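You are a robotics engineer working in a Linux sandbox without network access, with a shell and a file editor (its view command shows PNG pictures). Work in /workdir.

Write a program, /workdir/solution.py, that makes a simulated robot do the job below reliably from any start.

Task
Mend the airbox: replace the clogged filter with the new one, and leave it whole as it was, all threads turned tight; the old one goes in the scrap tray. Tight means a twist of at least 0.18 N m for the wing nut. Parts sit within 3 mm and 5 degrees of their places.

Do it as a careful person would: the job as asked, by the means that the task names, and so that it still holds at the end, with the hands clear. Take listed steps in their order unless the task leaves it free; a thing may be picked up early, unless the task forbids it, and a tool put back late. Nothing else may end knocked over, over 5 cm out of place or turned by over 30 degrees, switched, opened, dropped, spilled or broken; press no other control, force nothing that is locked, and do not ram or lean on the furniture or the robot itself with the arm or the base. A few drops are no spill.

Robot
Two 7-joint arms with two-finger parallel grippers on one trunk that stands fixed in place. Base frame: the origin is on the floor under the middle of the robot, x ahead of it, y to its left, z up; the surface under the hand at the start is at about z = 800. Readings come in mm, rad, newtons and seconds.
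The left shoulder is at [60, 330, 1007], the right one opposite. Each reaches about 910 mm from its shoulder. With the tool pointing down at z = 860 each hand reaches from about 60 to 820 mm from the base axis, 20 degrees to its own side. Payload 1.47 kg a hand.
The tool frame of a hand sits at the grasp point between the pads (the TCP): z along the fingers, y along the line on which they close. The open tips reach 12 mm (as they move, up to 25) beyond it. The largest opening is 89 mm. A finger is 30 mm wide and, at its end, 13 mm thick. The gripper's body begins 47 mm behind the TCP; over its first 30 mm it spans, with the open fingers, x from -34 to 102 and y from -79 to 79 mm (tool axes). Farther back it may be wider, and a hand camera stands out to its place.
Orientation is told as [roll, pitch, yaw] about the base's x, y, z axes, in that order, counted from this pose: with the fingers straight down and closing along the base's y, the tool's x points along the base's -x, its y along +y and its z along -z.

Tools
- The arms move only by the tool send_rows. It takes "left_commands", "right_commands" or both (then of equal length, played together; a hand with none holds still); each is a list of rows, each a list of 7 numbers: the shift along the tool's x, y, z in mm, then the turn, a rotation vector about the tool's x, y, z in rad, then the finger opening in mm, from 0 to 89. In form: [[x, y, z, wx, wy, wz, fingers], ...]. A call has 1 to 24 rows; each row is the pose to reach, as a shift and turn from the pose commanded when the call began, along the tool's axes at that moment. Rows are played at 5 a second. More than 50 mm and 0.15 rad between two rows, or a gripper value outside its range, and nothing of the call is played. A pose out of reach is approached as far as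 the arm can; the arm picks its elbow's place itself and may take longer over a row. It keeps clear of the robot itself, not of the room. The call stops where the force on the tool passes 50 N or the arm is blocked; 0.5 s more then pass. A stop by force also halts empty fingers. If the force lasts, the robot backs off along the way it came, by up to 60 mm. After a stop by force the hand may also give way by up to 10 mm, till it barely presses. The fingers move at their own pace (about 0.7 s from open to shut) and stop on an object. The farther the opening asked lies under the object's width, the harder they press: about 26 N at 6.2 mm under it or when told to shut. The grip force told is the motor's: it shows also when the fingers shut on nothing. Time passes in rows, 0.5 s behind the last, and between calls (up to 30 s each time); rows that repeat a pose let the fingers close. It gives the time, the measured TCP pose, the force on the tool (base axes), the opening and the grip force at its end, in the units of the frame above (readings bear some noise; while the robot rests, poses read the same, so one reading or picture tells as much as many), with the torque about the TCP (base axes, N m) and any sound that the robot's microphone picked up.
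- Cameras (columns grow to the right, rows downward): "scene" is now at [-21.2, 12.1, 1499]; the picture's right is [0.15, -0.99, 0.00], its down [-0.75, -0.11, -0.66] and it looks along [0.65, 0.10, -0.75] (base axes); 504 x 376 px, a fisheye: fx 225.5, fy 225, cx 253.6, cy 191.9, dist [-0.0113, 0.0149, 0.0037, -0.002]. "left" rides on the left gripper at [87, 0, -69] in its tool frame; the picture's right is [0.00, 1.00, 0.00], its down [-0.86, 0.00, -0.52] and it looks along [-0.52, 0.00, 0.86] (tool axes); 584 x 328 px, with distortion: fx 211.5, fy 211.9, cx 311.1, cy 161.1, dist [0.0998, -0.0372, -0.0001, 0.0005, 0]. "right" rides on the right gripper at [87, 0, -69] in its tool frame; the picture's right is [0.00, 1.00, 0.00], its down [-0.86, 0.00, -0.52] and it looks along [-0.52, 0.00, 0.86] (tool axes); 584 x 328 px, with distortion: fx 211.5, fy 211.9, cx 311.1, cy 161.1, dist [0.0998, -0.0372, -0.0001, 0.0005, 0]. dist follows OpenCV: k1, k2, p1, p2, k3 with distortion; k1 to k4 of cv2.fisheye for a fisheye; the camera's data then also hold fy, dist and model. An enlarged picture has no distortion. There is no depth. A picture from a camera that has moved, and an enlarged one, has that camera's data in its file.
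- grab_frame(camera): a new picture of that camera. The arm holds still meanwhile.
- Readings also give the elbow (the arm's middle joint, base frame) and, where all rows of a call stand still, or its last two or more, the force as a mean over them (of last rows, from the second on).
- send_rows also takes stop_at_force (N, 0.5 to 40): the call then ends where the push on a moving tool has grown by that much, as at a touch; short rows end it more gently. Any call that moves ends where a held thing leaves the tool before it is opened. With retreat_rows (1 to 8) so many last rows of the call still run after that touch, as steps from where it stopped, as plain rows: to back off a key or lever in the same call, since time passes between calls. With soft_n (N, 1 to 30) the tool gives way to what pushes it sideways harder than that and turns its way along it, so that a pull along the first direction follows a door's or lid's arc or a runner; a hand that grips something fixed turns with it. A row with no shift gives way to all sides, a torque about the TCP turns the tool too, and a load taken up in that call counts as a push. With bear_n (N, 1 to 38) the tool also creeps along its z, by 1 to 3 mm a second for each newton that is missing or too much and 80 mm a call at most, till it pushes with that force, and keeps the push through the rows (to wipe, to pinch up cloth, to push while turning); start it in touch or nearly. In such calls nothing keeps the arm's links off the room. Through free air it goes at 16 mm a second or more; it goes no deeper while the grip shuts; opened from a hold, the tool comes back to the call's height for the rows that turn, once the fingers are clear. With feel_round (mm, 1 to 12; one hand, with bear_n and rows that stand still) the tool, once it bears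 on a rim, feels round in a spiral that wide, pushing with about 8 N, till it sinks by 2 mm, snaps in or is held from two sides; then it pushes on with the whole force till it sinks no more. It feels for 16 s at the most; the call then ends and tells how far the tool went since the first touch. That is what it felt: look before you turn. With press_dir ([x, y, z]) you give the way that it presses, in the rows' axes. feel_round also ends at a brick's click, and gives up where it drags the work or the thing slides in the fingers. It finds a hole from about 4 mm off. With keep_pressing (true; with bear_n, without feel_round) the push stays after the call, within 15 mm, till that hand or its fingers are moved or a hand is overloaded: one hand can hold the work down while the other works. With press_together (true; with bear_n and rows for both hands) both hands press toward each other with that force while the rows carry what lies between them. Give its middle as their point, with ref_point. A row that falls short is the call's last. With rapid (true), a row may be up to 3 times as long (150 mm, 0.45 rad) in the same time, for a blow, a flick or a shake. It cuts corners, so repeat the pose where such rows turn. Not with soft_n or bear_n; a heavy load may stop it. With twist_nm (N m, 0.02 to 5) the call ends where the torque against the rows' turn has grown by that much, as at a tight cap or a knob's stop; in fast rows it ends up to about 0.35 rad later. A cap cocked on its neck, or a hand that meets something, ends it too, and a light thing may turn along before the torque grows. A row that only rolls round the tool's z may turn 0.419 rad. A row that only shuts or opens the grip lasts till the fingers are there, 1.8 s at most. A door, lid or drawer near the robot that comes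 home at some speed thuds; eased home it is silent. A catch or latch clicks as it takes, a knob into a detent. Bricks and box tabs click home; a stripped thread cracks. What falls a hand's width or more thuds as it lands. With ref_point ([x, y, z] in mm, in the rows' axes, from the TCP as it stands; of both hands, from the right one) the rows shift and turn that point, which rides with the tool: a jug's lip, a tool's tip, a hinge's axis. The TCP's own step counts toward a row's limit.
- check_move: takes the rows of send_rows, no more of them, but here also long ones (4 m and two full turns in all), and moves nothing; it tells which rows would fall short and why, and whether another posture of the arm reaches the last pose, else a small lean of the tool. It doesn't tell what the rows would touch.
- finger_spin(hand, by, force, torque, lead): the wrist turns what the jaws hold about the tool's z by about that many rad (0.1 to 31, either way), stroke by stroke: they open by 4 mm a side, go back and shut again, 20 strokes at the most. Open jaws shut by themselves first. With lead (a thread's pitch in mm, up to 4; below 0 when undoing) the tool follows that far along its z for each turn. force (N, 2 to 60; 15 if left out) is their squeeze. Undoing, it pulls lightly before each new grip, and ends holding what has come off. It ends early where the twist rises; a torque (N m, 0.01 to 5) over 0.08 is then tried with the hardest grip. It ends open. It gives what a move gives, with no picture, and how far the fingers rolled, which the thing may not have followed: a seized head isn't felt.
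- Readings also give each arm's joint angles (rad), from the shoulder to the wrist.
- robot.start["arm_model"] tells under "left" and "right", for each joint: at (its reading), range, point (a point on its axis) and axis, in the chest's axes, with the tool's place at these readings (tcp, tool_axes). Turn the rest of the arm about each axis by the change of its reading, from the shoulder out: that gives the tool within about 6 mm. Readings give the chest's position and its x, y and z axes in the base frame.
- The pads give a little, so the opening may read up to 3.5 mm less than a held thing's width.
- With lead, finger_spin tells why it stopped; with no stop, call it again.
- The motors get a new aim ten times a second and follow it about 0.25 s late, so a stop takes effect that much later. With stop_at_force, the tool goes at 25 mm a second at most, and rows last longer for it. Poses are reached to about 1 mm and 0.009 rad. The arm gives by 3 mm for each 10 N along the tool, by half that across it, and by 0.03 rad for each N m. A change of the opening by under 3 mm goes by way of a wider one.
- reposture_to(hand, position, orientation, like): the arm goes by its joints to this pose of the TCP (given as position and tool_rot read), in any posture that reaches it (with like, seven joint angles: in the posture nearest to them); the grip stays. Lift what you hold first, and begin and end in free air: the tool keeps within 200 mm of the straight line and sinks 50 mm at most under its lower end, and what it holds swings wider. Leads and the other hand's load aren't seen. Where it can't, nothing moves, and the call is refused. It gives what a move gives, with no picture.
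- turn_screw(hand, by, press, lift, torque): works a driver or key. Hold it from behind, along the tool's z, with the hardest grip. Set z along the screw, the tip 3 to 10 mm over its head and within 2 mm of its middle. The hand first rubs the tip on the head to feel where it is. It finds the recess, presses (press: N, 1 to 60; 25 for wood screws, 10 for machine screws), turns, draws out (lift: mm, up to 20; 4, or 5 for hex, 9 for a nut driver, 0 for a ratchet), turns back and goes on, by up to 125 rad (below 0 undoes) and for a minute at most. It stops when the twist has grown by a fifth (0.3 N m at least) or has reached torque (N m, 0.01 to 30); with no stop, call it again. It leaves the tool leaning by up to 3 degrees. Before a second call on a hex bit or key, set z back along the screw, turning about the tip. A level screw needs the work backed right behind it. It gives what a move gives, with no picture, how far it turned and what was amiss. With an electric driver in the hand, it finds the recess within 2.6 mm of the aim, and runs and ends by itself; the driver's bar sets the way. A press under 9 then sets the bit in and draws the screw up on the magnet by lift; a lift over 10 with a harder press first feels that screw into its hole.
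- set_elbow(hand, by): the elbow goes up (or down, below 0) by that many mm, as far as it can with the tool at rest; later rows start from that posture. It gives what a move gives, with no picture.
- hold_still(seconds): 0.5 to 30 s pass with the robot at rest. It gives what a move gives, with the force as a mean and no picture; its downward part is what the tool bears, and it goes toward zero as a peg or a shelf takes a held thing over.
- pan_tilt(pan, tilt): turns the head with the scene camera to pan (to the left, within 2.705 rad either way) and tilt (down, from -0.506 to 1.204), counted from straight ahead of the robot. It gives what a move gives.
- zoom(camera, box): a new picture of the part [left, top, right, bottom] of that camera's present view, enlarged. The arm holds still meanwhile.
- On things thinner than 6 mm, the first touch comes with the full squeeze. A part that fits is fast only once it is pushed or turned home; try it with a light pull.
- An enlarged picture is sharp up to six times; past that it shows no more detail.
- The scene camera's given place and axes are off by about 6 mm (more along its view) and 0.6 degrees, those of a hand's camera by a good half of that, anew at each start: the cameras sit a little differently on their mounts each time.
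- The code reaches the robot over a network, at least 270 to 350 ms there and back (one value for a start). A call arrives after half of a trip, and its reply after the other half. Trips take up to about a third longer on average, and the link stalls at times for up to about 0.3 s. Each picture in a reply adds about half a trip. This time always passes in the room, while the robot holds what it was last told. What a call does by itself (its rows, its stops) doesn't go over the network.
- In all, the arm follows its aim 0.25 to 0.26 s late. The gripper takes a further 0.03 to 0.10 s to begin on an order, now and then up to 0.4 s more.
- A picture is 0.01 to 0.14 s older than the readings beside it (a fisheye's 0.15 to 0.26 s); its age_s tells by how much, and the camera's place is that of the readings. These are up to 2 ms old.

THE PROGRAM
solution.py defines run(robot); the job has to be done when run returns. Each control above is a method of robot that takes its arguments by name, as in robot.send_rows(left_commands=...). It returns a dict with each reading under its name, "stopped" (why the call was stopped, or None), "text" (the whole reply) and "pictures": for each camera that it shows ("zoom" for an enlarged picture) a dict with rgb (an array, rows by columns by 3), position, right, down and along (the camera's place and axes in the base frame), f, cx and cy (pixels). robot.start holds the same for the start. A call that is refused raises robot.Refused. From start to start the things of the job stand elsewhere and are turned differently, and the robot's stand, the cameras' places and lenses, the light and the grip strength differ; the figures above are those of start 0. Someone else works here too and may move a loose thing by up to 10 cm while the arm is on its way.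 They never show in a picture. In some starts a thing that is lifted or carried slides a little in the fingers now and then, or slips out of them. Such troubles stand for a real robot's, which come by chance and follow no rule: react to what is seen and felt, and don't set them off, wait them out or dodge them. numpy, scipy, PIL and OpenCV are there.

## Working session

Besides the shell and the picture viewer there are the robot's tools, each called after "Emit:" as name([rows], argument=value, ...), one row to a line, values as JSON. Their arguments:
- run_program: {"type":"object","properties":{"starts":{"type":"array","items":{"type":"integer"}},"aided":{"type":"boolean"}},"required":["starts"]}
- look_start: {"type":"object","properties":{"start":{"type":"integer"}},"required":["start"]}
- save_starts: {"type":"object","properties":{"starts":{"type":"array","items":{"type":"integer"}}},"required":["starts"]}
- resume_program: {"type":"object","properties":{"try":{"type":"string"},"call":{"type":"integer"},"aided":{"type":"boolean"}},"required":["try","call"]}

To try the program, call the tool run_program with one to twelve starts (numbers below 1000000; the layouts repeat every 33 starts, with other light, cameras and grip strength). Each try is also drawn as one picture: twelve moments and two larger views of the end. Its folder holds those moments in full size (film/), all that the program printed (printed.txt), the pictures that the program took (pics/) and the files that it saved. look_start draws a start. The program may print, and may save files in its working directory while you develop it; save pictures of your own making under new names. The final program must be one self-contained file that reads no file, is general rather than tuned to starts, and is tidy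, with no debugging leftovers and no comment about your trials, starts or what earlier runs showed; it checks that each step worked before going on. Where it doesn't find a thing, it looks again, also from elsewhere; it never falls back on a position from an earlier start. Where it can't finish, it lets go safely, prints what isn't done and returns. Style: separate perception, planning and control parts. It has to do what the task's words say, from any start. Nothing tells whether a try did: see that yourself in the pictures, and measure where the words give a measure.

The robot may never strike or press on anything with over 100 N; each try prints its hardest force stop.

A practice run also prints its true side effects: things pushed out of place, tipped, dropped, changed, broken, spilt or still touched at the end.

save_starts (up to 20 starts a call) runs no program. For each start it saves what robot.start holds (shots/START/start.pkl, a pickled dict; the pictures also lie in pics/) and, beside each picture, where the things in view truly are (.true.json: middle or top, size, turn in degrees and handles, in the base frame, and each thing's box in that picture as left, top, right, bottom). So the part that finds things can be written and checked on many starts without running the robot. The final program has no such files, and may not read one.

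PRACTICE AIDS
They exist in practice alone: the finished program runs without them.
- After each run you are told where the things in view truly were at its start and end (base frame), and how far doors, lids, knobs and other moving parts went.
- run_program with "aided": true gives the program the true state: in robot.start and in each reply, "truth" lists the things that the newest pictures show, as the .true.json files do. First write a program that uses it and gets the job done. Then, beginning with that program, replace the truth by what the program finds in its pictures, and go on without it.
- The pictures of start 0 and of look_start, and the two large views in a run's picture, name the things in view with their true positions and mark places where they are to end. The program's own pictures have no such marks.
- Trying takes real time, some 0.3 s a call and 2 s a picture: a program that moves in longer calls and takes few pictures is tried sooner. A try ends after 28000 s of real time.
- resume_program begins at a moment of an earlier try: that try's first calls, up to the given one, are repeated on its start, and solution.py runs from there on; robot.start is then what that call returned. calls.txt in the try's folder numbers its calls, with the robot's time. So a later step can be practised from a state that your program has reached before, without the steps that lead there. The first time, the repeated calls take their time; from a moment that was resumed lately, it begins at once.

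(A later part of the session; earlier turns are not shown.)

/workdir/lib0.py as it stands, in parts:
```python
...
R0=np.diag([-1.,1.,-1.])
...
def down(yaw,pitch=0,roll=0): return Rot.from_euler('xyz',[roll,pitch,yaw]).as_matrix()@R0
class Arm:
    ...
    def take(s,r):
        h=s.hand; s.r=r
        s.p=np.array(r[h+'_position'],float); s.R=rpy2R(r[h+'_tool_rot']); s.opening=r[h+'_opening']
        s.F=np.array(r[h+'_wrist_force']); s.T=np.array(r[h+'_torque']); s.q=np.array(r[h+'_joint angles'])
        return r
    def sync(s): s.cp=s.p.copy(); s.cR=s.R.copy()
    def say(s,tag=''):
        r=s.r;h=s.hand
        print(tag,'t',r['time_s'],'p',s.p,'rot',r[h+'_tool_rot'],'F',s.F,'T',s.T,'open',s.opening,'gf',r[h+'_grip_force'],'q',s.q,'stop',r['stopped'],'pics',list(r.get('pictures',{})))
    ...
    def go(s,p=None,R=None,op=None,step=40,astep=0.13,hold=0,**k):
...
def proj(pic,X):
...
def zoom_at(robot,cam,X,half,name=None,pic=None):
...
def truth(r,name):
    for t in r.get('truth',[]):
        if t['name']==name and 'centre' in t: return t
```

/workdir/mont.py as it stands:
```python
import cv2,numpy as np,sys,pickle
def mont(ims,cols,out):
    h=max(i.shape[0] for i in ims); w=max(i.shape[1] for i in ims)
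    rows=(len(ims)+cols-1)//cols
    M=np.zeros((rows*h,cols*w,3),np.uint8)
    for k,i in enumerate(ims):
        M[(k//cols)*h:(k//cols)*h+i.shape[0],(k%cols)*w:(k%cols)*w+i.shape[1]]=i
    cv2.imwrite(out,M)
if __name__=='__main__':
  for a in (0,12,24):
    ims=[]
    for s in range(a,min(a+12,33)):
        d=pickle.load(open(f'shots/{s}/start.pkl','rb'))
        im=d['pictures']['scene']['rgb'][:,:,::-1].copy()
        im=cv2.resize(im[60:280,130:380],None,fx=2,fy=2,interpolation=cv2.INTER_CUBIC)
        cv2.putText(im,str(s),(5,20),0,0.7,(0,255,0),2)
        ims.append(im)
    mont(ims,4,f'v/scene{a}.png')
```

```bash
cd /workdir; cat runs/005_start0/calls.txt; python3 -c "
from mont import *
d='runs/005_start0/'
mont([cv2.imread(d+n+'.png') for n in ['a0_full','a0','a1_full','a1','a2','a3']],2,'v/m.png')"
```

```text
1 5.0 s send_rows
2 6.5 s send_rows
3 6.8 s grab_frame
4 7.3 s zoom
5 9.7 s send_rows
6 10.0 s grab_frame
7 10.4 s zoom
8 46.4 s finger_spin
9 46.7 s grab_frame
10 47.2 s zoom
11 47.7 s grab_frame
12 84.4 s finger_spin
13 84.7 s grab_frame
14 85.2 s zoom
15 85.6 s grab_frame
```

View /workdir/v/m.png

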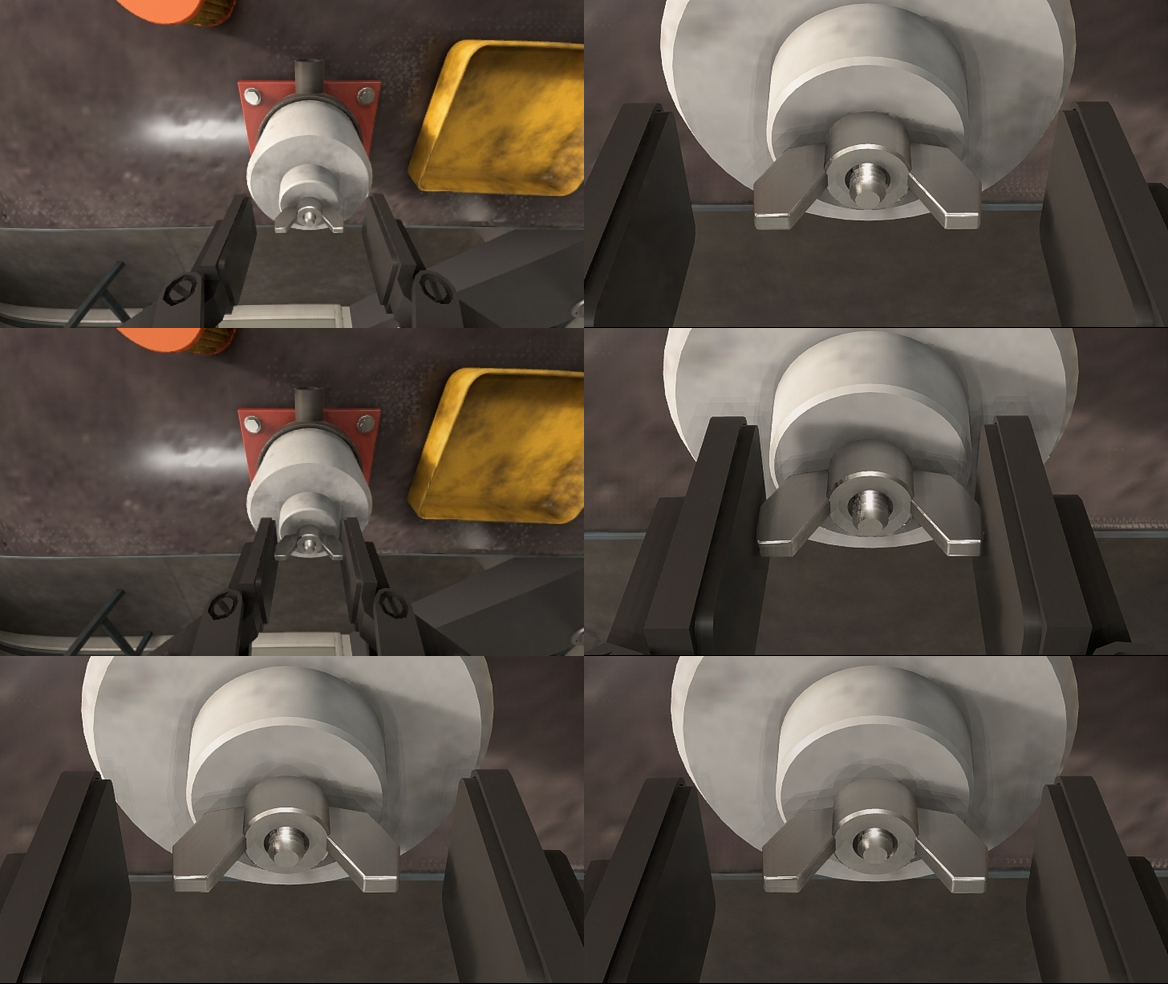

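View /workdir/runs/005_start0/film.png

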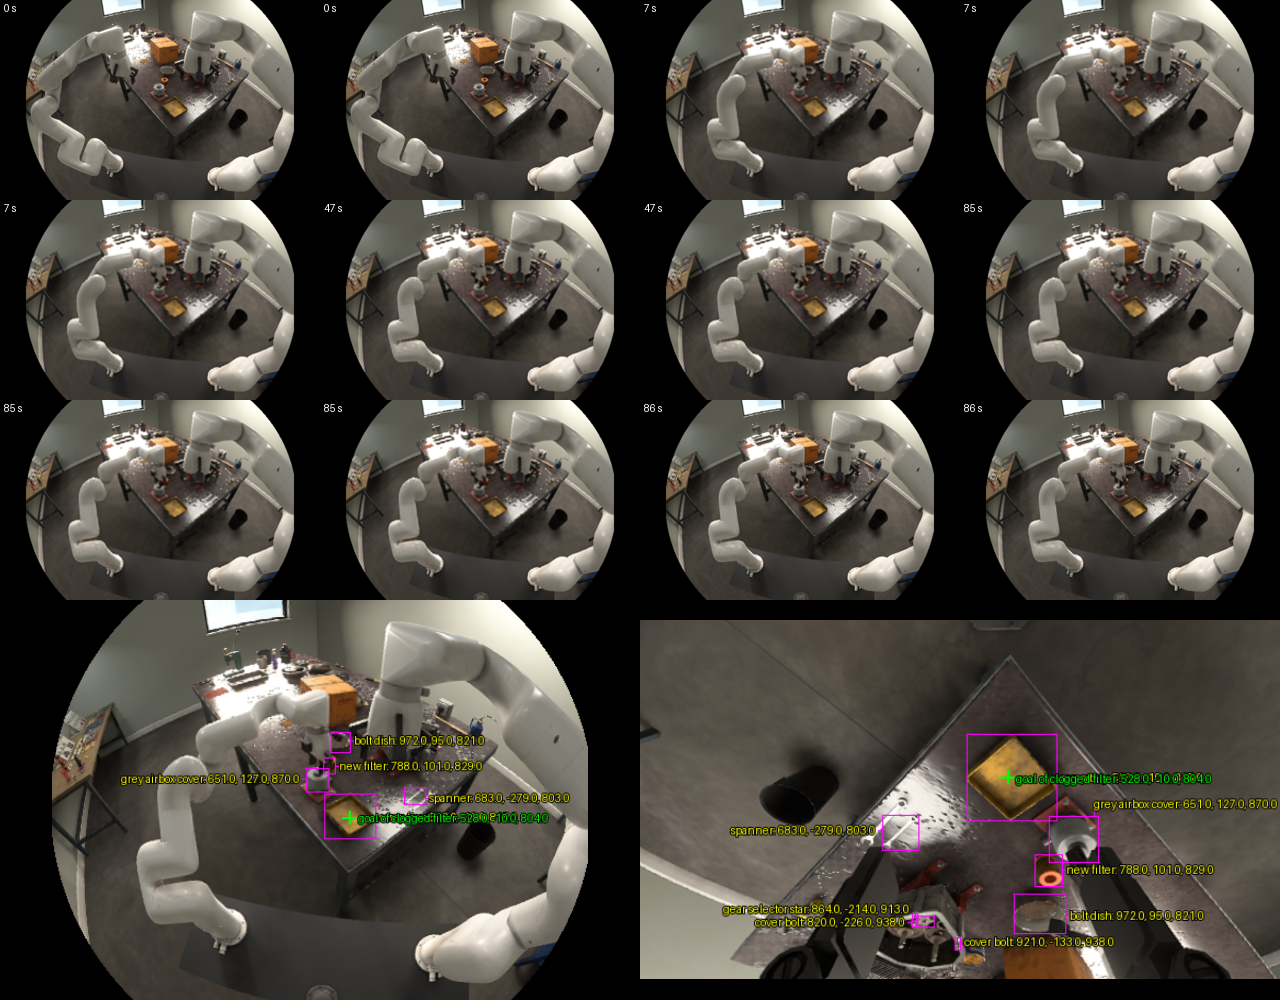

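```bash
cd /workdir; cat >> lib0.py <<'E'
def tr(r,*names):
    for t in r.get('truth',[]):
        if t['name'] in names or not names: print('   ',t)
def extra(r):
    print('   TEXT', [l for l in r['text'].split('\n') if not l.startswith(('left_','right_','chest','head','time_s'))])
E
cat > exp.py <<'E'
import time
def run(robot):
    a=Arm(robot,'left')
    c=np.array([651,127,917.])
    for i in range(8):
        t0=time.time()
        r=a.take(robot.finger_spin(hand='left',by=-12.56,force=20,lead=-1.0)); a.sync(); a.say('spin'); extra(r); print(time.time()-t0)
        tr(robot.grab_frame(camera='left'),'wing nut')
        if a.opening<45: break
    zoom_at(robot,'left',c,50,'a2')
    a.open=31
    a.go(a.p+[0,0,20]); a.say('up')
    zoom_at(robot,'left',c,50,'a3')
E
cat lib0.py exp.py > solution.py
```

```text
(no output)
```

Emit:
resume_program(try="005_start0", call=15, aided=true)

```text
start 0: the program crashed; ended at 85 s after 0 calls; force stops 0; side effects: none; picture: runs/006_start0/film.png
truly, at the start (base frame, mm): new filter middle [788.0, 101.0, 829.0], turned -101.0 degrees; grey airbox cover middle [651.0, 127.0, 870.0], turned -135.0 degrees; wing nut middle [651.0, 127.0, 917.0], turned -135.0 degrees; scrap tray top [528.0, -10.0, 804.0], turned -137.0 degrees; scrap tray middle [528.0, -10.0, 815.0], turned -137.0 degrees
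truly, at the end (base frame, mm): new filter middle [788.0, 101.0, 829.0], turned -101.0 degrees; grey airbox cover middle [651.0, 127.0, 870.0], turned -135.0 degrees; wing nut middle [651.0, 127.0, 919.0], turned -136.0 degrees; scrap tray top [528.0, -10.0, 804.0], turned -137.0 degrees; scrap tray middle [528.0, -10.0, 815.0], turned -137.0 degrees; bolt dish middle [972.0, 95.0, 821.0], turned -135.0 degrees; cover bolt middle [921.0, -133.0, 938.0], turned -135.0 degrees; cover bolt middle [820.0, -226.0, 938.0], turned -135.0 degrees; gear selector star middle [864.0, -214.0, 913.0], turned to 0.0 degrees (shut 0.0, open 216.0); spanner middle [683.0, -279.0, 803.0], turned -43.0 degrees
truly, parts that move: gear selector star turns from 0 (shut) to 216 (open) degrees: 0 at the start, 0 to 0 on the way, 0 at the end
Traceback (most recent call last):
  File "solution.py", line 70, in run
    a=Arm(robot,'left')
  File "solution.py", line 8, in __init__
    s.robot=robot; s.hand=hand; s.take(robot.start); s.open=s.opening
                                ~~~~~~^^^^^^^^^^^^^
  File "solution.py", line 12, in take
    s.p=np.array(r[h+'_position'],float); s.R=rpy2R(r[h+'_tool_rot']); s.opening=r[h+'_opening']
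                 ~^^^^^^^^^^^^^^^
KeyError: 'left_position'
```

```bash
cd /workdir; python3 - <<'E'
s=open('lib0.py').read()
s=s.replace("s.take(robot.start);","s.take(robot.start if hand+'_position' in robot.start else robot.hold_still(seconds=0.5));")
open('lib0.py','w').write(s)
E
cat > exp.py <<'E'
import time
def run(robot):
    a=Arm(robot,'left')
    c=np.array([651,127,917.])
    a.go(op=46,hold=1); a.say('46')
    a.go([651,127,937.5],down(np.radians(135-90)),astep=0.14,hold=1)
    a.go([651,127,937.5],down(np.radians(135-180+5)),astep=0.14,hold=1); a.say('start'); extra(a.r)
    a.go([651,127,937.5],down(np.radians(135)),astep=0.14,hold=1); a.say('start'); extra(a.r)
    for i in range(24):
        t0=time.time()
        rows=[[0,0,0,0,0,0,31]]+[[0,0,-0.5*k/8,0,0,-np.pi*k/8,31] for k in range(1,9)]
        r=a.rows(rows); a.say('turned')
        r=a.rows([[0,0,-1.5,0,0,0,31]]*3); a.say('pull'); F=a.F[2]
        tr(r,'wing nut')
        if F>-2: break
        rows=[[0,0,1.5,0,0,0,31],[0,0,1.5,0,0,0,45]]+[[0,0,1.5,0,0,np.pi*k/8,45] for k in range(1,9)]
        r=a.rows(rows); a.say('back'); print(time.time()-t0)
    zoom_at(robot,'left',c,50,'a2')
    tr(robot.grab_frame(camera='left'),'wing nut')
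E
cat lib0.py exp.py > solution.py
```

```text
(no output)
```

Emit:
resume_program(try="005_start0", call=15, aided=true)

```text
start 0: the program ran to its end; ended at 106 s after 10 calls; force stops 0; side effects: af nut is still touched; picture: runs/007_start0/film.png
truly, at the start (base frame, mm): new filter middle [788.0, 101.0, 829.0], turned -101.0 degrees; grey airbox cover middle [651.0, 127.0, 870.0], turned -135.0 degrees; wing nut middle [651.0, 127.0, 917.0], turned -135.0 degrees; scrap tray top [528.0, -10.0, 804.0], turned -137.0 degrees; scrap tray middle [528.0, -10.0, 815.0], turned -137.0 degrees
truly, at the end (base frame, mm): new filter middle [788.0, 101.0, 829.0], turned -101.0 degrees; grey airbox cover middle [651.0, 127.0, 870.0], turned -135.0 degrees; wing nut middle [651.0, 127.0, 919.0], turned 44.0 degrees; scrap tray top [528.0, -10.0, 804.0], turned -137.0 degrees; scrap tray middle [528.0, -10.0, 815.0], turned -137.0 degrees; bolt dish middle [972.0, 95.0, 821.0], turned -135.0 degrees; cover bolt middle [921.0, -133.0, 938.0], turned -135.0 degrees; cover bolt middle [820.0, -226.0, 938.0], turned -135.0 degrees; gear selector star middle [864.0, -214.0, 913.0], turned to 0.0 degrees (shut 0.0, open 216.0); spanner middle [683.0, -279.0, 803.0], turned -43.0 degrees
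truly, parts that move: gear selector star turns from 0 (shut) to 216 (open) degrees: 0 at the start, 0 to 0 on the way, 0 at the end
46 t 87.5 p [651.4 126.3 938.9] rot [-0.002, 0.007, 2.344] F [ 0.9 -1.6 -0.6] T [ 0.02 -0.01  0.02] open 45.7 gf 0.1 q [ 2.716 -1.04  -1.745  1.295 -1.018  1.559  0.021] stop None pics []
start t 94.1 p [650.  127.8 938.7] rot [0.0, 0.001, -0.698] F [-0.3  0.2  0.3] T [-0.05  0.02 -0.02] open 45.7 gf 0.1 q [ 2.712 -1.227 -1.511  1.272 -1.257  1.724 -2.964] stop None pics []
   TEXT ["left joints allow a turn about the tool's z of: [0.0, -6.283]"]
start t 99.5 p [650.6 128.  938.9] rot [-0.001, 0.001, 2.357] F [ 0.2 -0.4  0.5] T [-0.01  0.01 -0.05] open 45.7 gf 0.1 q [ 2.719 -1.033 -1.756  1.293 -1.009  1.559  0.031] stop None pics []
   TEXT ["left joints allow a turn about the tool's z of: [3.142, -3.316]"]
turned t 102.7 p [650.9 127.7 939.1] rot [-0.002, -0.008, -0.784] F [ 0.  -3.   4.7] T [-0.02 -0.02 -0.04] open 36.9 gf 20.0 q [ 2.834 -0.782 -2.147  1.326 -0.646  1.361  3.03 ] stop None pics []
pull t 104.1 p [650.9 127.7 939.1] rot [-0.002, -0.008, -0.784] F [ 2.8 -4.   0. ] T [-0.04 -0.08  0.01] open 36.9 gf 20.2 q [ 2.834 -0.782 -2.147  1.326 -0.646  1.361  3.03 ] stop None pics []
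    {'name': 'wing nut', 'centre': [651.0, 127.0, 919.0], 'size': [37.0, 15.0, 18.0], 'yaw': 44.0, 'tilt': 0, 'foot_top_z': [910.0, 928.0]}
    {'name': 'wing nut', 'centre': [651.0, 127.0, 919.0], 'size': [37.0, 15.0, 18.0], 'yaw': 44.0, 'tilt': 0, 'foot_top_z': [910.0, 928.0]}
```

```bash
cd /workdir; cat > exp.py <<'E'
import time
def run(robot):
    a=Arm(robot,'left')
    c=np.array([651,127,917.])
    a.go(op=46,hold=1); a.say('46')
    a.go([651,127,937.5],down(np.radians(135-90)),astep=0.14,hold=1)
    a.go([651,127,937.5],down(np.radians(135-180+5)),astep=0.14,hold=1); a.say('start'); extra(a.r)
    a.go([651,127,937.5],down(np.radians(135)),astep=0.14,hold=1); a.say('start'); extra(a.r)
    for i in range(28):
        t0=time.time()
        rows=[[0,0,0,0,0,0,31]]+[[0,0,-0.5*k/8,0,0,-np.pi*k/8,31] for k in range(1,9)]
        r=a.rows(rows); a.say('turned'); F0=a.F[2]
        r=a.rows([[0,0,-2,0,0,0,31]]*3); a.say('pull'); F=a.F[2]
        tr(r,'wing nut')
        if F-F0>-2.5: break
        rows=[[0,0,2,0,0,0,31],[0,0,2,0,0,0,45]]+[[0,0,2,0,0,np.pi*k/8,45] for k in range(1,9)]
        r=a.rows(rows); a.say('back'); print(time.time()-t0)
    zoom_at(robot,'left',c,50,'a2')
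    tr(robot.grab_frame(camera='left'),'wing nut')
E
cat lib0.py exp.py > solution.py
```

```text
(no output)
```

Emit:
resume_program(try="005_start0", call=15, aided=true)

```text
start 0: the program ran to its end; ended at 114 s after 13 calls; force stops 0; side effects: af nut is still touched; picture: runs/008_start0/film.png
truly, at the start (base frame, mm): new filter middle [788.0, 101.0, 829.0], turned -101.0 degrees; grey airbox cover middle [651.0, 127.0, 870.0], turned -135.0 degrees; wing nut middle [651.0, 127.0, 917.0], turned -135.0 degrees; scrap tray top [528.0, -10.0, 804.0], turned -137.0 degrees; scrap tray middle [528.0, -10.0, 815.0], turned -137.0 degrees
truly, at the end (base frame, mm): new filter middle [788.0, 101.0, 829.0], turned -101.0 degrees; grey airbox cover middle [651.0, 127.0, 870.0], turned -135.0 degrees; wing nut middle [651.0, 127.0, 920.0], turned -136.0 degrees; scrap tray top [528.0, -10.0, 804.0], turned -137.0 degrees; scrap tray middle [528.0, -10.0, 815.0], turned -137.0 degrees; bolt dish middle [972.0, 95.0, 821.0], turned -135.0 degrees; cover bolt middle [921.0, -133.0, 938.0], turned -135.0 degrees; cover bolt middle [820.0, -226.0, 938.0], turned -135.0 degrees; gear selector star middle [864.0, -214.0, 913.0], turned to 0.0 degrees (shut 0.0, open 216.0); spanner middle [683.0, -279.0, 803.0], turned -43.0 degrees
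truly, parts that move: gear selector star turns from 0 (shut) to 216 (open) degrees: 0 at the start, 0 to 0 on the way, 0 at the end
46 t 87.7 p [651.4 126.3 938.9] rot [-0.002, 0.007, 2.344] F [ 0.9 -1.6 -0.6] T [ 0.02 -0.01  0.02] open 45.7 gf 0.1 q [ 2.716 -1.04  -1.745  1.295 -1.018  1.559  0.021] stop None pics []
start t 94.4 p [649.6 127.8 938.7] rot [0.0, 0.001, -0.698] F [-0.4  0.   0.1] T [-0.03  0.01 -0.02] open 45.7 gf 0.1 q [ 2.71  -1.225 -1.513  1.276 -1.253  1.723 -2.964] stop None pics []
   TEXT ["left joints allow a turn about the tool's z of: [0.0, -6.283]"]
start t 99.8 p [650.5 128.  939. ] rot [0.001, 0.001, 2.356] F [ 0.2 -0.4  0.5] T [-0.01  0.01 -0.05] open 45.7 gf 0.1 q [ 2.716 -1.044 -1.742  1.293 -1.021  1.567  0.035] stop None pics []
   TEXT ["left joints allow a turn about the tool's z of: [3.142, -3.316]"]
turned t 103.0 p [651.  127.5 939. ] rot [-0.002, -0.005, -0.78] F [ 0.4 -3.4  4.4] T [-0.04 -0.01 -0.03] open 36.9 gf 20.0 q [ 2.833 -0.792 -2.135  1.319 -0.658  1.372  3.04 ] stop None pics []
pull t 104.4 p [651.  127.6 939. ] rot [-0.002, -0.006, -0.78] F [ 4.1 -6.  -1.8] T [-0.06 -0.1   0.04] open 36.9 gf 20.2 q [ 2.831 -0.792 -2.133  1.321 -0.658  1.37   3.04 ] stop None pics []
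    {'name': 'wing nut', 'centre': [651.0, 127.0, 919.0], 'size': [37.0, 15.0, 18.0], 'yaw': 44.0, 'tilt': 0, 'foot_top_z': [910.0, 928.0]}
back t 107.6 p [650.6 127.8 939.1] rot [-0.001, -0.004, 2.352] F [0.  0.3 1. ] T [-0.04  0.01 -0.03] open 44.4 gf 0.0 q [ 2.723 -1.051 -1.737  1.283 -1.026  1.578  0.03 ] stop None pics []
7.167215585708618
turned t 110.6 p [650.  127.2 938.6] rot [-0.002, 0.002, -0.782] F [ 1.6 -1.2 -0.1] T [-0.06  0.05 -0.01] open 36.6 gf 20.1 q [ 2.834 -0.799 -2.129  1.312 -0.665  1.382  3.04 ] stop None pics []
pull t 112.0 p [650.  127.2 938.6] rot [-0.004, 0.0, -0.782] F [ 1.1 -3.2 -1.1] T [-0.07 -0.03 -0.06] open 36.6 gf 15.7 q [ 2.833 -0.799 -2.128  1.314 -0.665  1.382  3.04 ] stop None pics []
    {'name': 'wing nut', 'centre': [651.0, 127.0, 920.0], 'size': [37.0, 15.0, 18.0], 'yaw': -136.0, 'tilt': 0, 'foot_top_z': [911.0, 929.0]}
    {'name': 'wing nut', 'centre': [651.0, 127.0, 920.0], 'size': [37.0, 15.0, 18.0], 'yaw': -136.0, 'tilt': 0, 'foot_top_z': [911.0, 929.0]}
```

```bash
cd /workdir; cat runs/008_start0/printed.txt | cut -c1-170 | grep -v '^back'
```

```text
46 t 87.7 p [651.4 126.3 938.9] rot [-0.002, 0.007, 2.344] F [ 0.9 -1.6 -0.6] T [ 0.02 -0.01  0.02] open 45.7 gf 0.1 q [ 2.716 -1.04  -1.745  1.295 -1.018  1.559  0.021] 
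start t 94.4 p [649.6 127.8 938.7] rot [0.0, 0.001, -0.698] F [-0.4  0.   0.1] T [-0.03  0.01 -0.02] open 45.7 gf 0.1 q [ 2.71  -1.225 -1.513  1.276 -1.253  1.723 -2.964]
   TEXT ["left joints allow a turn about the tool's z of: [0.0, -6.283]"]
start t 99.8 p [650.5 128.  939. ] rot [0.001, 0.001, 2.356] F [ 0.2 -0.4  0.5] T [-0.01  0.01 -0.05] open 45.7 gf 0.1 q [ 2.716 -1.044 -1.742  1.293 -1.021  1.567  0.035
   TEXT ["left joints allow a turn about the tool's z of: [3.142, -3.316]"]
turned t 103.0 p [651.  127.5 939. ] rot [-0.002, -0.005, -0.78] F [ 0.4 -3.4  4.4] T [-0.04 -0.01 -0.03] open 36.9 gf 20.0 q [ 2.833 -0.792 -2.135  1.319 -0.658  1.372  
pull t 104.4 p [651.  127.6 939. ] rot [-0.002, -0.006, -0.78] F [ 4.1 -6.  -1.8] T [-0.06 -0.1   0.04] open 36.9 gf 20.2 q [ 2.831 -0.792 -2.133  1.321 -0.658  1.37   3.
    {'name': 'wing nut', 'centre': [651.0, 127.0, 919.0], 'size': [37.0, 15.0, 18.0], 'yaw': 44.0, 'tilt': 0, 'foot_top_z': [910.0, 928.0]}
7.167215585708618
turned t 110.6 p [650.  127.2 938.6] rot [-0.002, 0.002, -0.782] F [ 1.6 -1.2 -0.1] T [-0.06  0.05 -0.01] open 36.6 gf 20.1 q [ 2.834 -0.799 -2.129  1.312 -0.665  1.382  
pull t 112.0 p [650.  127.2 938.6] rot [-0.004, 0.0, -0.782] F [ 1.1 -3.2 -1.1] T [-0.07 -0.03 -0.06] open 36.6 gf 15.7 q [ 2.833 -0.799 -2.128  1.314 -0.665  1.382  3.04
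    {'name': 'wing nut', 'centre': [651.0, 127.0, 920.0], 'size': [37.0, 15.0, 18.0], 'yaw': -136.0, 'tilt': 0, 'foot_top_z': [911.0, 929.0]}
    {'name': 'wing nut', 'centre': [651.0, 127.0, 920.0], 'size': [37.0, 15.0, 18.0], 'yaw': -136.0, 'tilt': 0, 'foot_top_z': [911.0, 929.0]}
```

```bash
cd /workdir; cat > exp.py <<'E'
import time
def run(robot):
    a=Arm(robot,'left')
    c=np.array(truth(robot.start,'wing nut')['centre'])
    r=a.go([c[0],c[1],945],down(np.radians(135)),op=60,hold=2); a.say('above'); extra(r)
    pic=robot.grab_frame(camera='left')['pictures']['left']
    k=0
    def shot():
        nonlocal k
        zoom_at(robot,'left',c,28,'z%02d'%k,pic=pic); k+=1
        print(k-1,'cmd',a.cp.round(2),'meas',a.p,'d',(a.p-a.cp).round(2),a.r['left_tool_rot'],a.q)
    shot()
    a.go(hold=2); shot()
    for d in [(1,0,0)]*3+[(-1,0,0)]*3+[(0,1,0)]*3+[(0,-1,0)]*3+[(0,0,1)]*3+[(0,0,-1)]*3:
        a.go(a.cp+d); shot()
    for d in [(0,0,60),(60,0,40),(0,60,40),(-60,0,40),(0,-60,40)]:
        a.go(a.cp+d); a.go(a.cp-d+[0,0,10]);  a.go(a.cp-[0,0,10]); shot()
E
cat lib0.py exp.py > solution.py
```

```text
(no output)
```

Emit:
run_program(starts=[0,7], aided=true)

```text
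start 0: the program ran to its end; ended at 57 s after 61 calls; force stops 0; side effects: none; picture: runs/009_start0/film.png
truly, at the start (base frame, mm): new filter middle [788.0, 101.0, 829.0], turned -101.0 degrees; grey airbox cover middle [651.0, 127.0, 870.0], turned -135.0 degrees; wing nut middle [651.0, 127.0, 917.0], turned -135.0 degrees; scrap tray top [528.0, -10.0, 804.0], turned -137.0 degrees; scrap tray middle [528.0, -10.0, 815.0], turned -137.0 degrees
truly, at the end (base frame, mm): new filter middle [788.0, 101.0, 829.0], turned -101.0 degrees; grey airbox cover middle [651.0, 127.0, 870.0], turned -135.0 degrees; wing nut middle [651.0, 127.0, 917.0], turned -135.0 degrees; scrap tray top [528.0, -10.0, 804.0], turned -137.0 degrees; scrap tray middle [528.0, -10.0, 815.0], turned -137.0 degrees; bolt dish middle [972.0, 95.0, 821.0], turned -135.0 degrees; cover bolt middle [921.0, -133.0, 938.0], turned -135.0 degrees; cover bolt middle [820.0, -226.0, 938.0], turned -135.0 degrees; gear selector star middle [864.0, -214.0, 913.0], turned to 0.0 degrees (shut 0.0, open 216.0); spanner middle [683.0, -279.0, 803.0], turned -43.0 degrees
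truly, parts that move: gear selector star turns from 0 (shut) to 216 (open) degrees: 0 at the start, 0 to 0 on the way, 0 at the end; crankshaft turns from 0 (shut) to 360 (open) degrees: 0 at the start, 0 to 0 on the way, 0 at the end
1.3 127.1 946. ] d [0.3 0.1 1. ] [0.0, -0.002, 2.351] [ 2.904 -0.728 -2.265  1.309 -0.552  1.353 -0.164]
8 cmd [651. 128. 945.] meas [651.5 127.4 946.1] d [ 0.5 -0.6  1.1] [0.0, -0.002, 2.351] [ 2.904 -0.728 -2.265  1.309 -0.552  1.353 -0.164]
9 cmd [651. 129. 945.] meas [652.  127.6 946. ] d [ 1.  -1.4  1. ] [0.0, 0.0, 2.351] [ 2.901 -0.726 -2.264  1.312 -0.552  1.351 -0.166]
10 cmd [651. 130. 945.] meas [652.7 131.4 946.5] d [1.7 1.4 1.5] [0.0, -0.002, 2.351] [ 2.897 -0.728 -2.264  1.311 -0.553  1.351 -0.168]
11 cmd [651. 129. 945.] meas [651.7 128.1 946. ] d [ 0.7 -0.9  1. ] [0.0, -0.002, 2.351] [ 2.897 -0.726 -2.264  1.314 -0.553  1.351 -0.166]
12 cmd [651. 128. 945.] meas [650.8 127.4 944.9] d [-0.2 -0.6 -0.1] [-0.002, -0.002, 2.352] [ 2.904 -0.73  -2.264  1.307 -0.555  1.353 -0.162]
13 cmd [651. 127. 945.] meas [651.6 125.9 946.4] d [ 0.6 -1.1  1.4] [-0.002, -0.004, 2.351] [ 2.906 -0.731 -2.264  1.304 -0.555  1.354 -0.161]
14 cmd [651. 127. 946.] meas [650.8 126.6 946.1] d [-0.2 -0.4  0.1] [-0.002, -0.004, 2.351] [ 2.902 -0.73  -2.262  1.309 -0.555  1.353 -0.162]
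15 cmd [651. 127. 947.] meas [650.4 125.4 947.1] d [-0.6 -1.6  0.1] [-0.002, -0.004, 2.351] [ 2.904 -0.73  -2.262  1.306 -0.555  1.356 -0.162]
16 cmd [651. 127. 948.] meas [650.2 126.7 949.2] d [-0.8 -0.3  1.2] [-0.002, -0.002, 2.351] [ 2.901 -0.724 -2.258  1.307 -0.553  1.358 -0.162]
17 cmd [651. 127. 947.] meas [649.9 126.5 946.6] d [-1.1 -0.5 -0.4] [-0.001, -0.004, 2.351] [ 2.902 -0.73  -2.26   1.304 -0.555  1.358 -0.162]
18 cmd [651. 127. 946.] meas [651.3 126.1 946.9] d [ 0.3 -0.9  0.9] [-0.002, -0.004, 2.351] [ 2.902 -0.73  -2.26   1.306 -0.557  1.356 -0.162]
19 cmd [651. 127. 945.] meas [651.7 124.5 946.4] d [ 0.7 -2.5  1.4] [-0.003, -0.002, 2.352] [ 2.904 -0.733 -2.262  1.306 -0.557  1.354 -0.161]
20 cmd [651. 127. 945.] meas [652.2 126.9 945.8] d [ 1.2 -0.1  0.8] [-0.002, -0.002, 2.352] [ 2.901 -0.733 -2.257  1.307 -0.56   1.356 -0.161]
21 cmd [651. 127. 945.] meas [645.2 124.  939.3] d [-5.8 -3.  -5.7] [-0.003, 0.0, 2.357] [ 2.7   -1.065 -1.7    1.319 -1.051  1.581  0.063]
22 cmd [651. 127. 945.] meas [645.4 127.2 937.5] d [-5.6  0.2 -7.5] [-0.003, 0.003, 2.356] [ 2.702 -1.059 -1.712  1.316 -1.044  1.576  0.054]
23 cmd [651. 127. 945.] meas [644.7 126.3 942.2] d [-6.3 -0.7 -2.8] [0.0, 0.0, 2.355] [ 2.7   -1.044 -1.721  1.319 -1.026  1.569  0.052]
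24 cmd [651. 127. 945.] meas [643.8 125.8 938.2] d [-7.2 -1.2 -6.8] [0.0, 0.0, 2.355] [ 2.691 -1.058 -1.705  1.33  -1.044  1.574  0.059]

start 7: the program ran to its end; ended at 59 s after 61 calls; force stops 0; side effects: none; picture: runs/009_start7/film.png
truly, at the start (base frame, mm): new filter middle [583.0, 507.0, 829.0], turned 106.0 degrees; grey airbox cover middle [470.0, 450.0, 870.0], turned -90.0 degrees; wing nut middle [470.0, 450.0, 917.0], turned -90.0 degrees; scrap tray top [451.0, 257.0, 804.0], turned -110.0 degrees; scrap tray middle [451.0, 257.0, 815.0], turned -110.0 degrees
truly, at the end (base frame, mm): new filter middle [583.0, 507.0, 829.0], turned 106.0 degrees; grey airbox cover middle [470.0, 450.0, 870.0], turned -90.0 degrees; wing nut middle [470.0, 450.0, 917.0], turned -90.0 degrees; scrap tray top [451.0, 257.0, 804.0], turned -110.0 degrees; scrap tray middle [451.0, 257.0, 815.0], turned -110.0 degrees; bolt dish middle [720.0, 655.0, 821.0], turned -90.0 degrees
truly, parts that move: gear selector star turns from 0 (shut) to 216 (open) degrees: 0 at the start, 0 to 0 on the way, 0 at the end
1.485  2.649  3.063]
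8 cmd [470. 451. 945.] meas [ 440.3  471.7 1014.1] d [-29.7  20.7  69.1] [0.002, -0.001, 1.397] [-2.768 -1.901  0.52   1.991  1.485  2.649  3.063]
9 cmd [470. 452. 945.] meas [ 442.3  473.2 1012.4] d [-27.7  21.2  67.4] [0.002, -0.001, 1.397] [-2.786 -1.909  0.508  1.988  1.501  2.663  3.065]
10 cmd [470. 453. 945.] meas [ 442.   473.2 1013.3] d [-28.   20.2  68.3] [0.002, -0.001, 1.397] [-2.829 -1.929  0.468  1.984  1.531  2.704  3.063]
11 cmd [470. 452. 945.] meas [ 441.1  472.7 1013.6] d [-28.9  20.7  68.6] [0.0, 0.001, 1.397] [-2.803 -1.916  0.49   1.988  1.511  2.683  3.063]
12 cmd [470. 451. 945.] meas [ 441.4  472.5 1013.6] d [-28.6  21.5  68.6] [0.0, 0.001, 1.397] [-2.784 -1.908  0.508  1.988  1.501  2.663  3.065]
13 cmd [470. 450. 945.] meas [ 441.5  472.1 1013.2] d [-28.5  22.1  68.2] [0.002, 0.001, 1.397] [-2.77  -1.902  0.52   1.99   1.489  2.651  3.065]
14 cmd [470. 450. 946.] meas [ 440.   471.4 1014.2] d [-30.   21.4  68.2] [0.0, 0.001, 1.397] [-2.756 -1.89   0.534  1.99   1.475  2.634  3.061]
15 cmd [470. 450. 947.] meas [ 439.2  472.1 1015.7] d [-30.8  22.1  68.7] [0.0, 0.001, 1.397] [-2.737 -1.876  0.55   1.99   1.457  2.616  3.063]
16 cmd [470. 450. 948.] meas [ 439.7  473.  1016.1] d [-30.3  23.   68.1] [0.002, -0.001, 1.397] [-2.738 -1.871  0.55   1.983  1.457  2.615  3.063]
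17 cmd [470. 450. 947.] meas [ 439.3  471.6 1015.6] d [-30.7  21.6  68.6] [0.002, 0.001, 1.397] [-2.735 -1.874  0.552  1.986  1.457  2.615  3.063]
18 cmd [470. 450. 946.] meas [ 440.5  472.8 1015.6] d [-29.5  22.8  69.6] [0.002, 0.001, 1.397] [-2.733 -1.876  0.553  1.99   1.459  2.613  3.065]
19 cmd [470. 450. 945.] meas [ 439.9  472.1 1014.6] d [-30.1  22.1  69.6] [0.002, 0.001, 1.397] [-2.733 -1.88   0.553  1.991  1.461  2.613  3.065]
20 cmd [470. 450. 945.] meas [ 440.5  470.5 1014.8] d [-29.5  20.5  69.8] [0.002, -0.001, 1.397] [-2.768 -1.901  0.517  1.99   1.484  2.651  3.065]
21 cmd [470. 450. 945.] meas [408.1 519.6 976.2] d [-61.9  69.6  31.2] [0.002, 0.0, 1.401] [-2.69  -1.894  0.724  2.115  1.415  2.452  2.948]
22 cmd [470. 450. 945.] meas [405.7 519.9 975.5] d [-64.3  69.9  30.5] [0.001, -0.002, 1.398] [-2.559 -1.775  0.838  2.131  1.333  2.295  2.979]
23 cmd [470. 450. 945.] meas [407.3 520.3 976.1] d [-62.7  70.3  31.1] [0.0, -0.001, 1.395] [-2.548 -1.761  0.848  2.126  1.328  2.279  2.985]
24 cmd [470. 450. 945.] meas [407.  518.6 975.8] d [-63.   68.6  30.8] [-0.001, 0.0, 1.395] [-2.548 -1.768  0.843  2.129  1.33   2.288  2.985]
```

```bash
cd /workdir; ls runs; cat runs/*9_start0/printed.txt runs/*10_start7/printed.txt
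```

```text
002_start1
004_start0
005_start0
006_start0
007_start0
008_start0
009_start0
009_start7
above t 5.0 p [652.2 125.6 946.5] rot [-0.002, -0.001, 2.352] F [ 0.1 -0.4 -0.1] T [-0.04 -0.04  0.  ] open 60.1 gf 0.1 q [ 2.909 -0.73  -2.269  1.302 -0.552  1.356 -0.164] stop None pics []
   TEXT ["left joints allow a turn about the tool's z of: [3.142, -3.316]"]
0 cmd [651. 127. 945.] meas [652.2 125.6 946.5] d [ 1.2 -1.4  1.5] [-0.002, -0.001, 2.352] [ 2.909 -0.73  -2.269  1.302 -0.552  1.356 -0.164]
1 cmd [651. 127. 945.] meas [652.1 125.7 946.5] d [ 1.1 -1.3  1.5] [-0.002, -0.001, 2.352] [ 2.908 -0.73  -2.269  1.302 -0.552  1.356 -0.166]
2 cmd [652. 127. 945.] meas [652.1 125.7 946.5] d [ 0.1 -1.3  1.5] [0.0, -0.002, 2.351] [ 2.908 -0.73  -2.269  1.302 -0.552  1.356 -0.166]
3 cmd [653. 127. 945.] meas [654.4 125.1 947.2] d [ 1.4 -1.9  2.2] [0.001, -0.002, 2.351] [ 2.913 -0.735 -2.271  1.292 -0.553  1.36  -0.166]
4 cmd [654. 127. 945.] meas [653.6 126.6 948.1] d [-0.4 -0.4  3.1] [0.0, -0.002, 2.351] [ 2.916 -0.738 -2.272  1.286 -0.555  1.361 -0.168]
5 cmd [653. 127. 945.] meas [653.  126.6 946.8] d [ 0.  -0.4  1.8] [0.0, 0.0, 2.351] [ 2.908 -0.731 -2.267  1.299 -0.553  1.356 -0.166]
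6 cmd [652. 127. 945.] meas [652.9 126.8 946.5] d [ 0.9 -0.2  1.5] [0.0, -0.002, 2.351] [ 2.908 -0.733 -2.269  1.299 -0.553  1.356 -0.166]
7 cmd [651. 127. 945.] meas [651.3 127.1 946. ] d [0.3 0.1 1. ] [0.0, -0.002, 2.351] [ 2.904 -0.728 -2.265  1.309 -0.552  1.353 -0.164]
8 cmd [651. 128. 945.] meas [651.5 127.4 946.1] d [ 0.5 -0.6  1.1] [0.0, -0.002, 2.351] [ 2.904 -0.728 -2.265  1.309 -0.552  1.353 -0.164]
9 cmd [651. 129. 945.] meas [652.  127.6 946. ] d [ 1.  -1.4  1. ] [0.0, 0.0, 2.351] [ 2.901 -0.726 -2.264  1.312 -0.552  1.351 -0.166]
10 cmd [651. 130. 945.] meas [652.7 131.4 946.5] d [1.7 1.4 1.5] [0.0, -0.002, 2.351] [ 2.897 -0.728 -2.264  1.311 -0.553  1.351 -0.168]
11 cmd [651. 129. 945.] meas [651.7 128.1 946. ] d [ 0.7 -0.9  1. ] [0.0, -0.002, 2.351] [ 2.897 -0.726 -2.264  1.314 -0.553  1.351 -0.166]
12 cmd [651. 128. 945.] meas [650.8 127.4 944.9] d [-0.2 -0.6 -0.1] [-0.002, -0.002, 2.352] [ 2.904 -0.73  -2.264  1.307 -0.555  1.353 -0.162]
13 cmd [651. 127. 945.] meas [651.6 125.9 946.4] d [ 0.6 -1.1  1.4] [-0.002, -0.004, 2.351] [ 2.906 -0.731 -2.264  1.304 -0.555  1.354 -0.161]
14 cmd [651. 127. 946.] meas [650.8 126.6 946.1] d [-0.2 -0.4  0.1] [-0.002, -0.004, 2.351] [ 2.902 -0.73  -2.262  1.309 -0.555  1.353 -0.162]
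15 cmd [651. 127. 947.] meas [650.4 125.4 947.1] d [-0.6 -1.6  0.1] [-0.002, -0.004, 2.351] [ 2.904 -0.73  -2.262  1.306 -0.555  1.356 -0.162]
16 cmd [651. 127. 948.] meas [650.2 126.7 949.2] d [-0.8 -0.3  1.2] [-0.002, -0.002, 2.351] [ 2.901 -0.724 -2.258  1.307 -0.553  1.358 -0.162]
17 cmd [651. 127. 947.] meas [649.9 126.5 946.6] d [-1.1 -0.5 -0.4] [-0.001, -0.004, 2.351] [ 2.902 -0.73  -2.26   1.304 -0.555  1.358 -0.162]
18 cmd [651. 127. 946.] meas [651.3 126.1 946.9] d [ 0.3 -0.9  0.9] [-0.002, -0.004, 2.351] [ 2.902 -0.73  -2.26   1.306 -0.557  1.356 -0.162]
19 cmd [651. 127. 945.] meas [651.7 124.5 946.4] d [ 0.7 -2.5  1.4] [-0.003, -0.002, 2.352] [ 2.904 -0.733 -2.262  1.306 -0.557  1.354 -0.161]
20 cmd [651. 127. 945.] meas [652.2 126.9 945.8] d [ 1.2 -0.1  0.8] [-0.002, -0.002, 2.352] [ 2.901 -0.733 -2.257  1.307 -0.56   1.356 -0.161]
21 cmd [651. 127. 945.] meas [645.2 124.  939.3] d [-5.8 -3.  -5.7] [-0.003, 0.0, 2.357] [ 2.7   -1.065 -1.7    1.319 -1.051  1.581  0.063]
22 cmd [651. 127. 945.] meas [645.4 127.2 937.5] d [-5.6  0.2 -7.5] [-0.003, 0.003, 2.356] [ 2.702 -1.059 -1.712  1.316 -1.044  1.576  0.054]
23 cmd [651. 127. 945.] meas [644.7 126.3 942.2] d [-6.3 -0.7 -2.8] [0.0, 0.0, 2.355] [ 2.7   -1.044 -1.721  1.319 -1.026  1.569  0.052]
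24 cmd [651. 127. 945.] meas [643.8 125.8 938.2] d [-7.2 -1.2 -6.8] [0.0, 0.0, 2.355] [ 2.691 -1.058 -1.705  1.33  -1.044  1.574  0.059]cat: 'runs/*10_start7/printed.txt': No such file or directory
```

```bash
cd /workdir; cat > an1.py <<'E'
import cv2,numpy as np,pickle
from lib0 import *
d='runs/009_start0/'
P=[pickle.load(open(d+'z%02d.pkl'%k,'rb')) for k in range(25)]
g=[cv2.cvtColor(p['rgb'],cv2.COLOR_RGB2GRAY).astype(np.float32) for p in P]
print({k:v for k,v in P[0].items() if k!='rgb'})
c=np.array([651,127,922.])
u=proj(P[0],c)[0]; print(u)
x0,y0=int(u[0]),int(u[1])
T=g[0][y0-50:y0+40,x0-70:x0+70]
for k in range(25):
    m=cv2.matchTemplate(g[k],T,cv2.TM_CCOEFF_NORMED); _,v,_,l=cv2.minMaxLoc(m)
    s=np.linalg.norm(c-P[0]['position'])/P[0]['f']
    du=np.array(l)-[x0-70,y0-50]
    pr=proj(P[k],c)[0]-u
    print(k,round(v,2),'seen',(du*s).round(2),'by readings',(pr*s).round(2), P[k]['position'])
E
python3 an1.py; head -3 runs/009_start7/printed.txt
```

```text
{'position': array([ 714. ,   62.6, 1015.5]), 'right': array([-7.092e-01, -7.050e-01, -5.000e-04]), 'down': array([-0.6034,  0.6066,  0.5176]), 'along': array([-0.3646,  0.3675, -0.8556]), 'f': 1253.3, 'cx': 301.3, 'cy': -81.9, 'age_s': 0.02}
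[294.61314826 201.97959458]
0 1.0 seen [0. 0.] by readings [0. 0.] [ 714.    62.6 1015.5]
1 1.0 seen [0. 0.] by readings [-0.01  0.  ] [ 714.    62.6 1015.5]
2 0.99 seen [0. 0.] by readings [-0.01  0.06] [ 714.    62.6 1015.4]
3 0.98 seen [0.52 1.04] by readings [ 0.7  -2.02] [ 713.3   64.2 1016.6]
4 0.98 seen [1.35 1.45] by readings [ 1.88 -1.24] [ 714.9   64.  1017. ]
5 0.98 seen [1.35 0.41] by readings [ 1.94 -1.3 ] [ 713.8   65.1 1015.2]
6 0.99 seen [1.35 0.52] by readings [ 1.93 -1.13] [ 713.9   65.  1015.1]
7 0.99 seen [-0.1 -0.1] by readings [ 0.27 -2.37] [ 712.1   64.6 1015.9]
8 0.99 seen [0. 0.] by readings [ 0.39 -2.3 ] [ 712.2   64.7 1015.8]
9 0.98 seen [ 0.73 -0.73] by readings [ 1.31 -2.49] [ 712.3   65.9 1015. ]
10 0.96 seen [ 2.38 -0.93] by readings [ 3.05 -2.92] [ 713.3   67.3 1015.5]
11 0.97 seen [ 0.93 -0.93] by readings [ 1.84 -3.59] [ 711.7   66.9 1015.5]
12 0.98 seen [-0.21  0.52] by readings [ 0.61 -1.42] [ 712.6   64.9 1014.7]
13 0.97 seen [-0.83  1.04] by readings [ 0.34 -1.59] [ 712.7   64.2 1015.3]
14 0.98 seen [-0.41  0.41] by readings [-0.34 -1.57] [ 711.7   64.  1014.8]
15 0.99 seen [-0.31 -0.31] by readings [ 0.51 -3.  ] [ 712.3   64.8 1016.5]
16 0.97 seen [-1.04 -2.07] by readings [-0.87 -4.01] [ 710.8   64.3 1017.4]
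17 0.98 seen [-0.21 -0.83] by readings [ 1.63 -2.83] [ 713.3   65.3 1016.7]
18 0.98 seen [-0.21 -0.21] by readings [ 0.21 -2.64] [ 712.2   64.6 1016.1]
19 0.96 seen [-0.83  1.14] by readings [ 0.54 -0.93] [ 712.7   64.3 1014.7]
20 0.98 seen [0.1  0.21] by readings [ 1.2  -3.06] [ 712.4   65.6 1016.2]
21 0.81 seen [-7.87  3.52] by readings [-5.28  1.04] [ 706.8   63.2 1008.4]
22 0.86 seen [-5.18  3.73] by readings [-4.12  1.7 ] [ 707.1   64.5 1007.1]
23 0.91 seen [-6.53  0.41] by readings [-5.85 -1.69] [ 705.    64.2 1010. ]
24 0.87 seen [-6.53  1.97] by readings [-5.41 -0.14] [ 705.    65.1 1007.6]
above t 3.9 p [ 443.1  468.9 1014.4] rot [0.002, 0.001, 1.397] F [-1.2  0.1  0.6] T [ 0.    0.   -0.01] open 60.4 gf 0.0 q [-2.82  -1.927  0.464  1.986  1.525  2.707  3.067] stop None pics []
   TEXT ['left hand out of reach, approached as far as the arm can: row 12 (row 12: joint 7 at its end (1 is at the shoulder); short by 7.0 mm and 0.087 rad)', "left joints allow a turn about the tool's z of: [6.109, 0.0]"]
0 cmd [470. 450. 945.] meas [ 443.1  468.9 1014.4] d [-26.9  18.9  69.4] [0.002, 0.001, 1.397] [-2.82  -1.927  0.464  1.986  1.525  2.707  3.067]
```

```bash
cd /workdir; python3 - <<'E'
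import re,ast,pickle
l=open('runs/004_start0/printed.txt').read().split('\n')[1]
pickle.dump(ast.literal_eval(l),open('arm_model.pkl','wb'))
E
cat > kin.py <<'E'
import numpy as np
from scipy.spatial.transform import Rotation as Rot
def _rot(a,t):
    K=np.array([[0,-a[2],a[1]],[a[2],0,-a[0]],[-a[1],a[0],0]])
    return np.eye(3)+np.sin(t)*K+(1-np.cos(t))*K@K
class Kin:
    def __init__(s,m,chest):
        s.at=np.array(m['at']); s.lim=np.array(m['range']); s.pt=np.array(m['point'])+chest
        s.ax=np.array(m['axis']); s.ax/=np.linalg.norm(s.ax,axis=1)[:,None]
        s.tcp=np.array(m['tcp'])+chest; s.R=np.array(m['tool_axes']).T
    def fk(s,q):
        R=np.eye(3); t=np.zeros(3); P=[];A=[]
        for i in range(7):
            P.append(R@s.pt[i]+t); A.append(R@s.ax[i])
            Ri=_rot(s.ax[i],q[i]-s.at[i]); t=t+R@(s.pt[i]-Ri@s.pt[i]); R=R@Ri
        return R@s.tcp+t,R@s.R,np.array(P),np.array(A)
    def ik(s,p,R,q0,pref=None,it=80):
        q=np.array(q0,float); pref=q.copy() if pref is None else pref
        for k in range(it):
            x,Rx,P,A=s.fk(q)
            e=np.r_[(p-x)/300,Rot.from_matrix(R@Rx.T).as_rotvec()]
            J=np.r_[np.cross(A,x-P).T/300,A.T]
            Ji=J.T@np.linalg.inv(J@J.T+1e-4*np.eye(6))
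            n=np.zeros(7); n[[2,4]]=pref[[2,4]]-q[[2,4]]
            dq=Ji@e+(np.eye(7)-Ji@J)@n*(0.5 if k<it-10 else 0)
            dq*=min(1,0.3/np.abs(dq).max())
            q=q+dq; q[:6]=np.clip(q[:6],s.lim[:6,0],s.lim[:6,1])
            if np.abs(dq).max()<1e-4: break
        x,Rx,P,A=s.fk(q)
        return q,np.linalg.norm(p-x)+300*np.linalg.norm(Rot.from_matrix(R@Rx.T).as_rotvec())
E
cat > an2.py <<'E'
from kin import *; from lib0 import *; import pickle,json
np.set_printoptions(precision=3,suppress=True)
M=pickle.load(open('arm_model.pkl','rb'))
for h in ('left','right'):
    K=Kin(M[h],np.array([0,0,1007.]))
    for q in ([0,0,0,0,0,0,0],[0,0.5,0,1.5,0,1.0,0],[0.3,0.5,0,1.5,0,1.0,0],[0,0.5,0,1.5,0,1.0,0.3]):
        x,R,P,A=K.fk(q); print(h,q,x,Rot.from_matrix(R@R0).as_euler('xyz'),P[3],P[4])
    sh=K.pt[0]
    for z in (820,860,935,1000,1060):
        out=[]
        for tilt in (0,15,30,45,60,75):
            best=0
            for d in range(500,930,5):
                q,e=K.ik(np.array([sh[0]+d,sh[1],z]),down(0,-np.radians(tilt)),[0,0.5,0,1.5,0,1.0,np.pi],it=40)
                if e<1: best=d
                else: break
            out.append(best)
        print(z,out)
    break
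E
python3 an2.py
```

```text
left [0, 0, 0, 0, 0, 0, 0] [ -41.075  329.973 1889.358] [ 3.142 -0.    -0.   ] [ 112.46   329.993 1300.015] [  34.915  329.998 1642.548]
left [0, 0.5, 0, 1.5, 0, 1.0, 0] [700.311 329.949 933.344] [ 0.     0.142 -3.142] [ 246.517  329.994 1238.994] [ 590.251  329.982 1166.961]
left [0.3, 0.5, 0, 1.5, 0, 1.0, 0] [671.697 140.727 933.344] [0.    0.142 2.842] [ 238.184  274.875 1238.994] [ 566.563  173.282 1166.961]
left [0, 0.5, 0, 1.5, 0, 1.0, 0.3] [700.315 329.954 933.345] [ 0.042  0.135 -2.839] [ 246.517  329.994 1238.994] [ 590.251  329.982 1166.961]
820 [720, 785, 835, 870, 885, 875]
860 [715, 780, 835, 875, 895, 885]
935 [700, 770, 830, 875, 900, 900]
1000 [675, 750, 815, 865, 895, 905]
1060 [650, 725, 795, 850, 890, 905]
```

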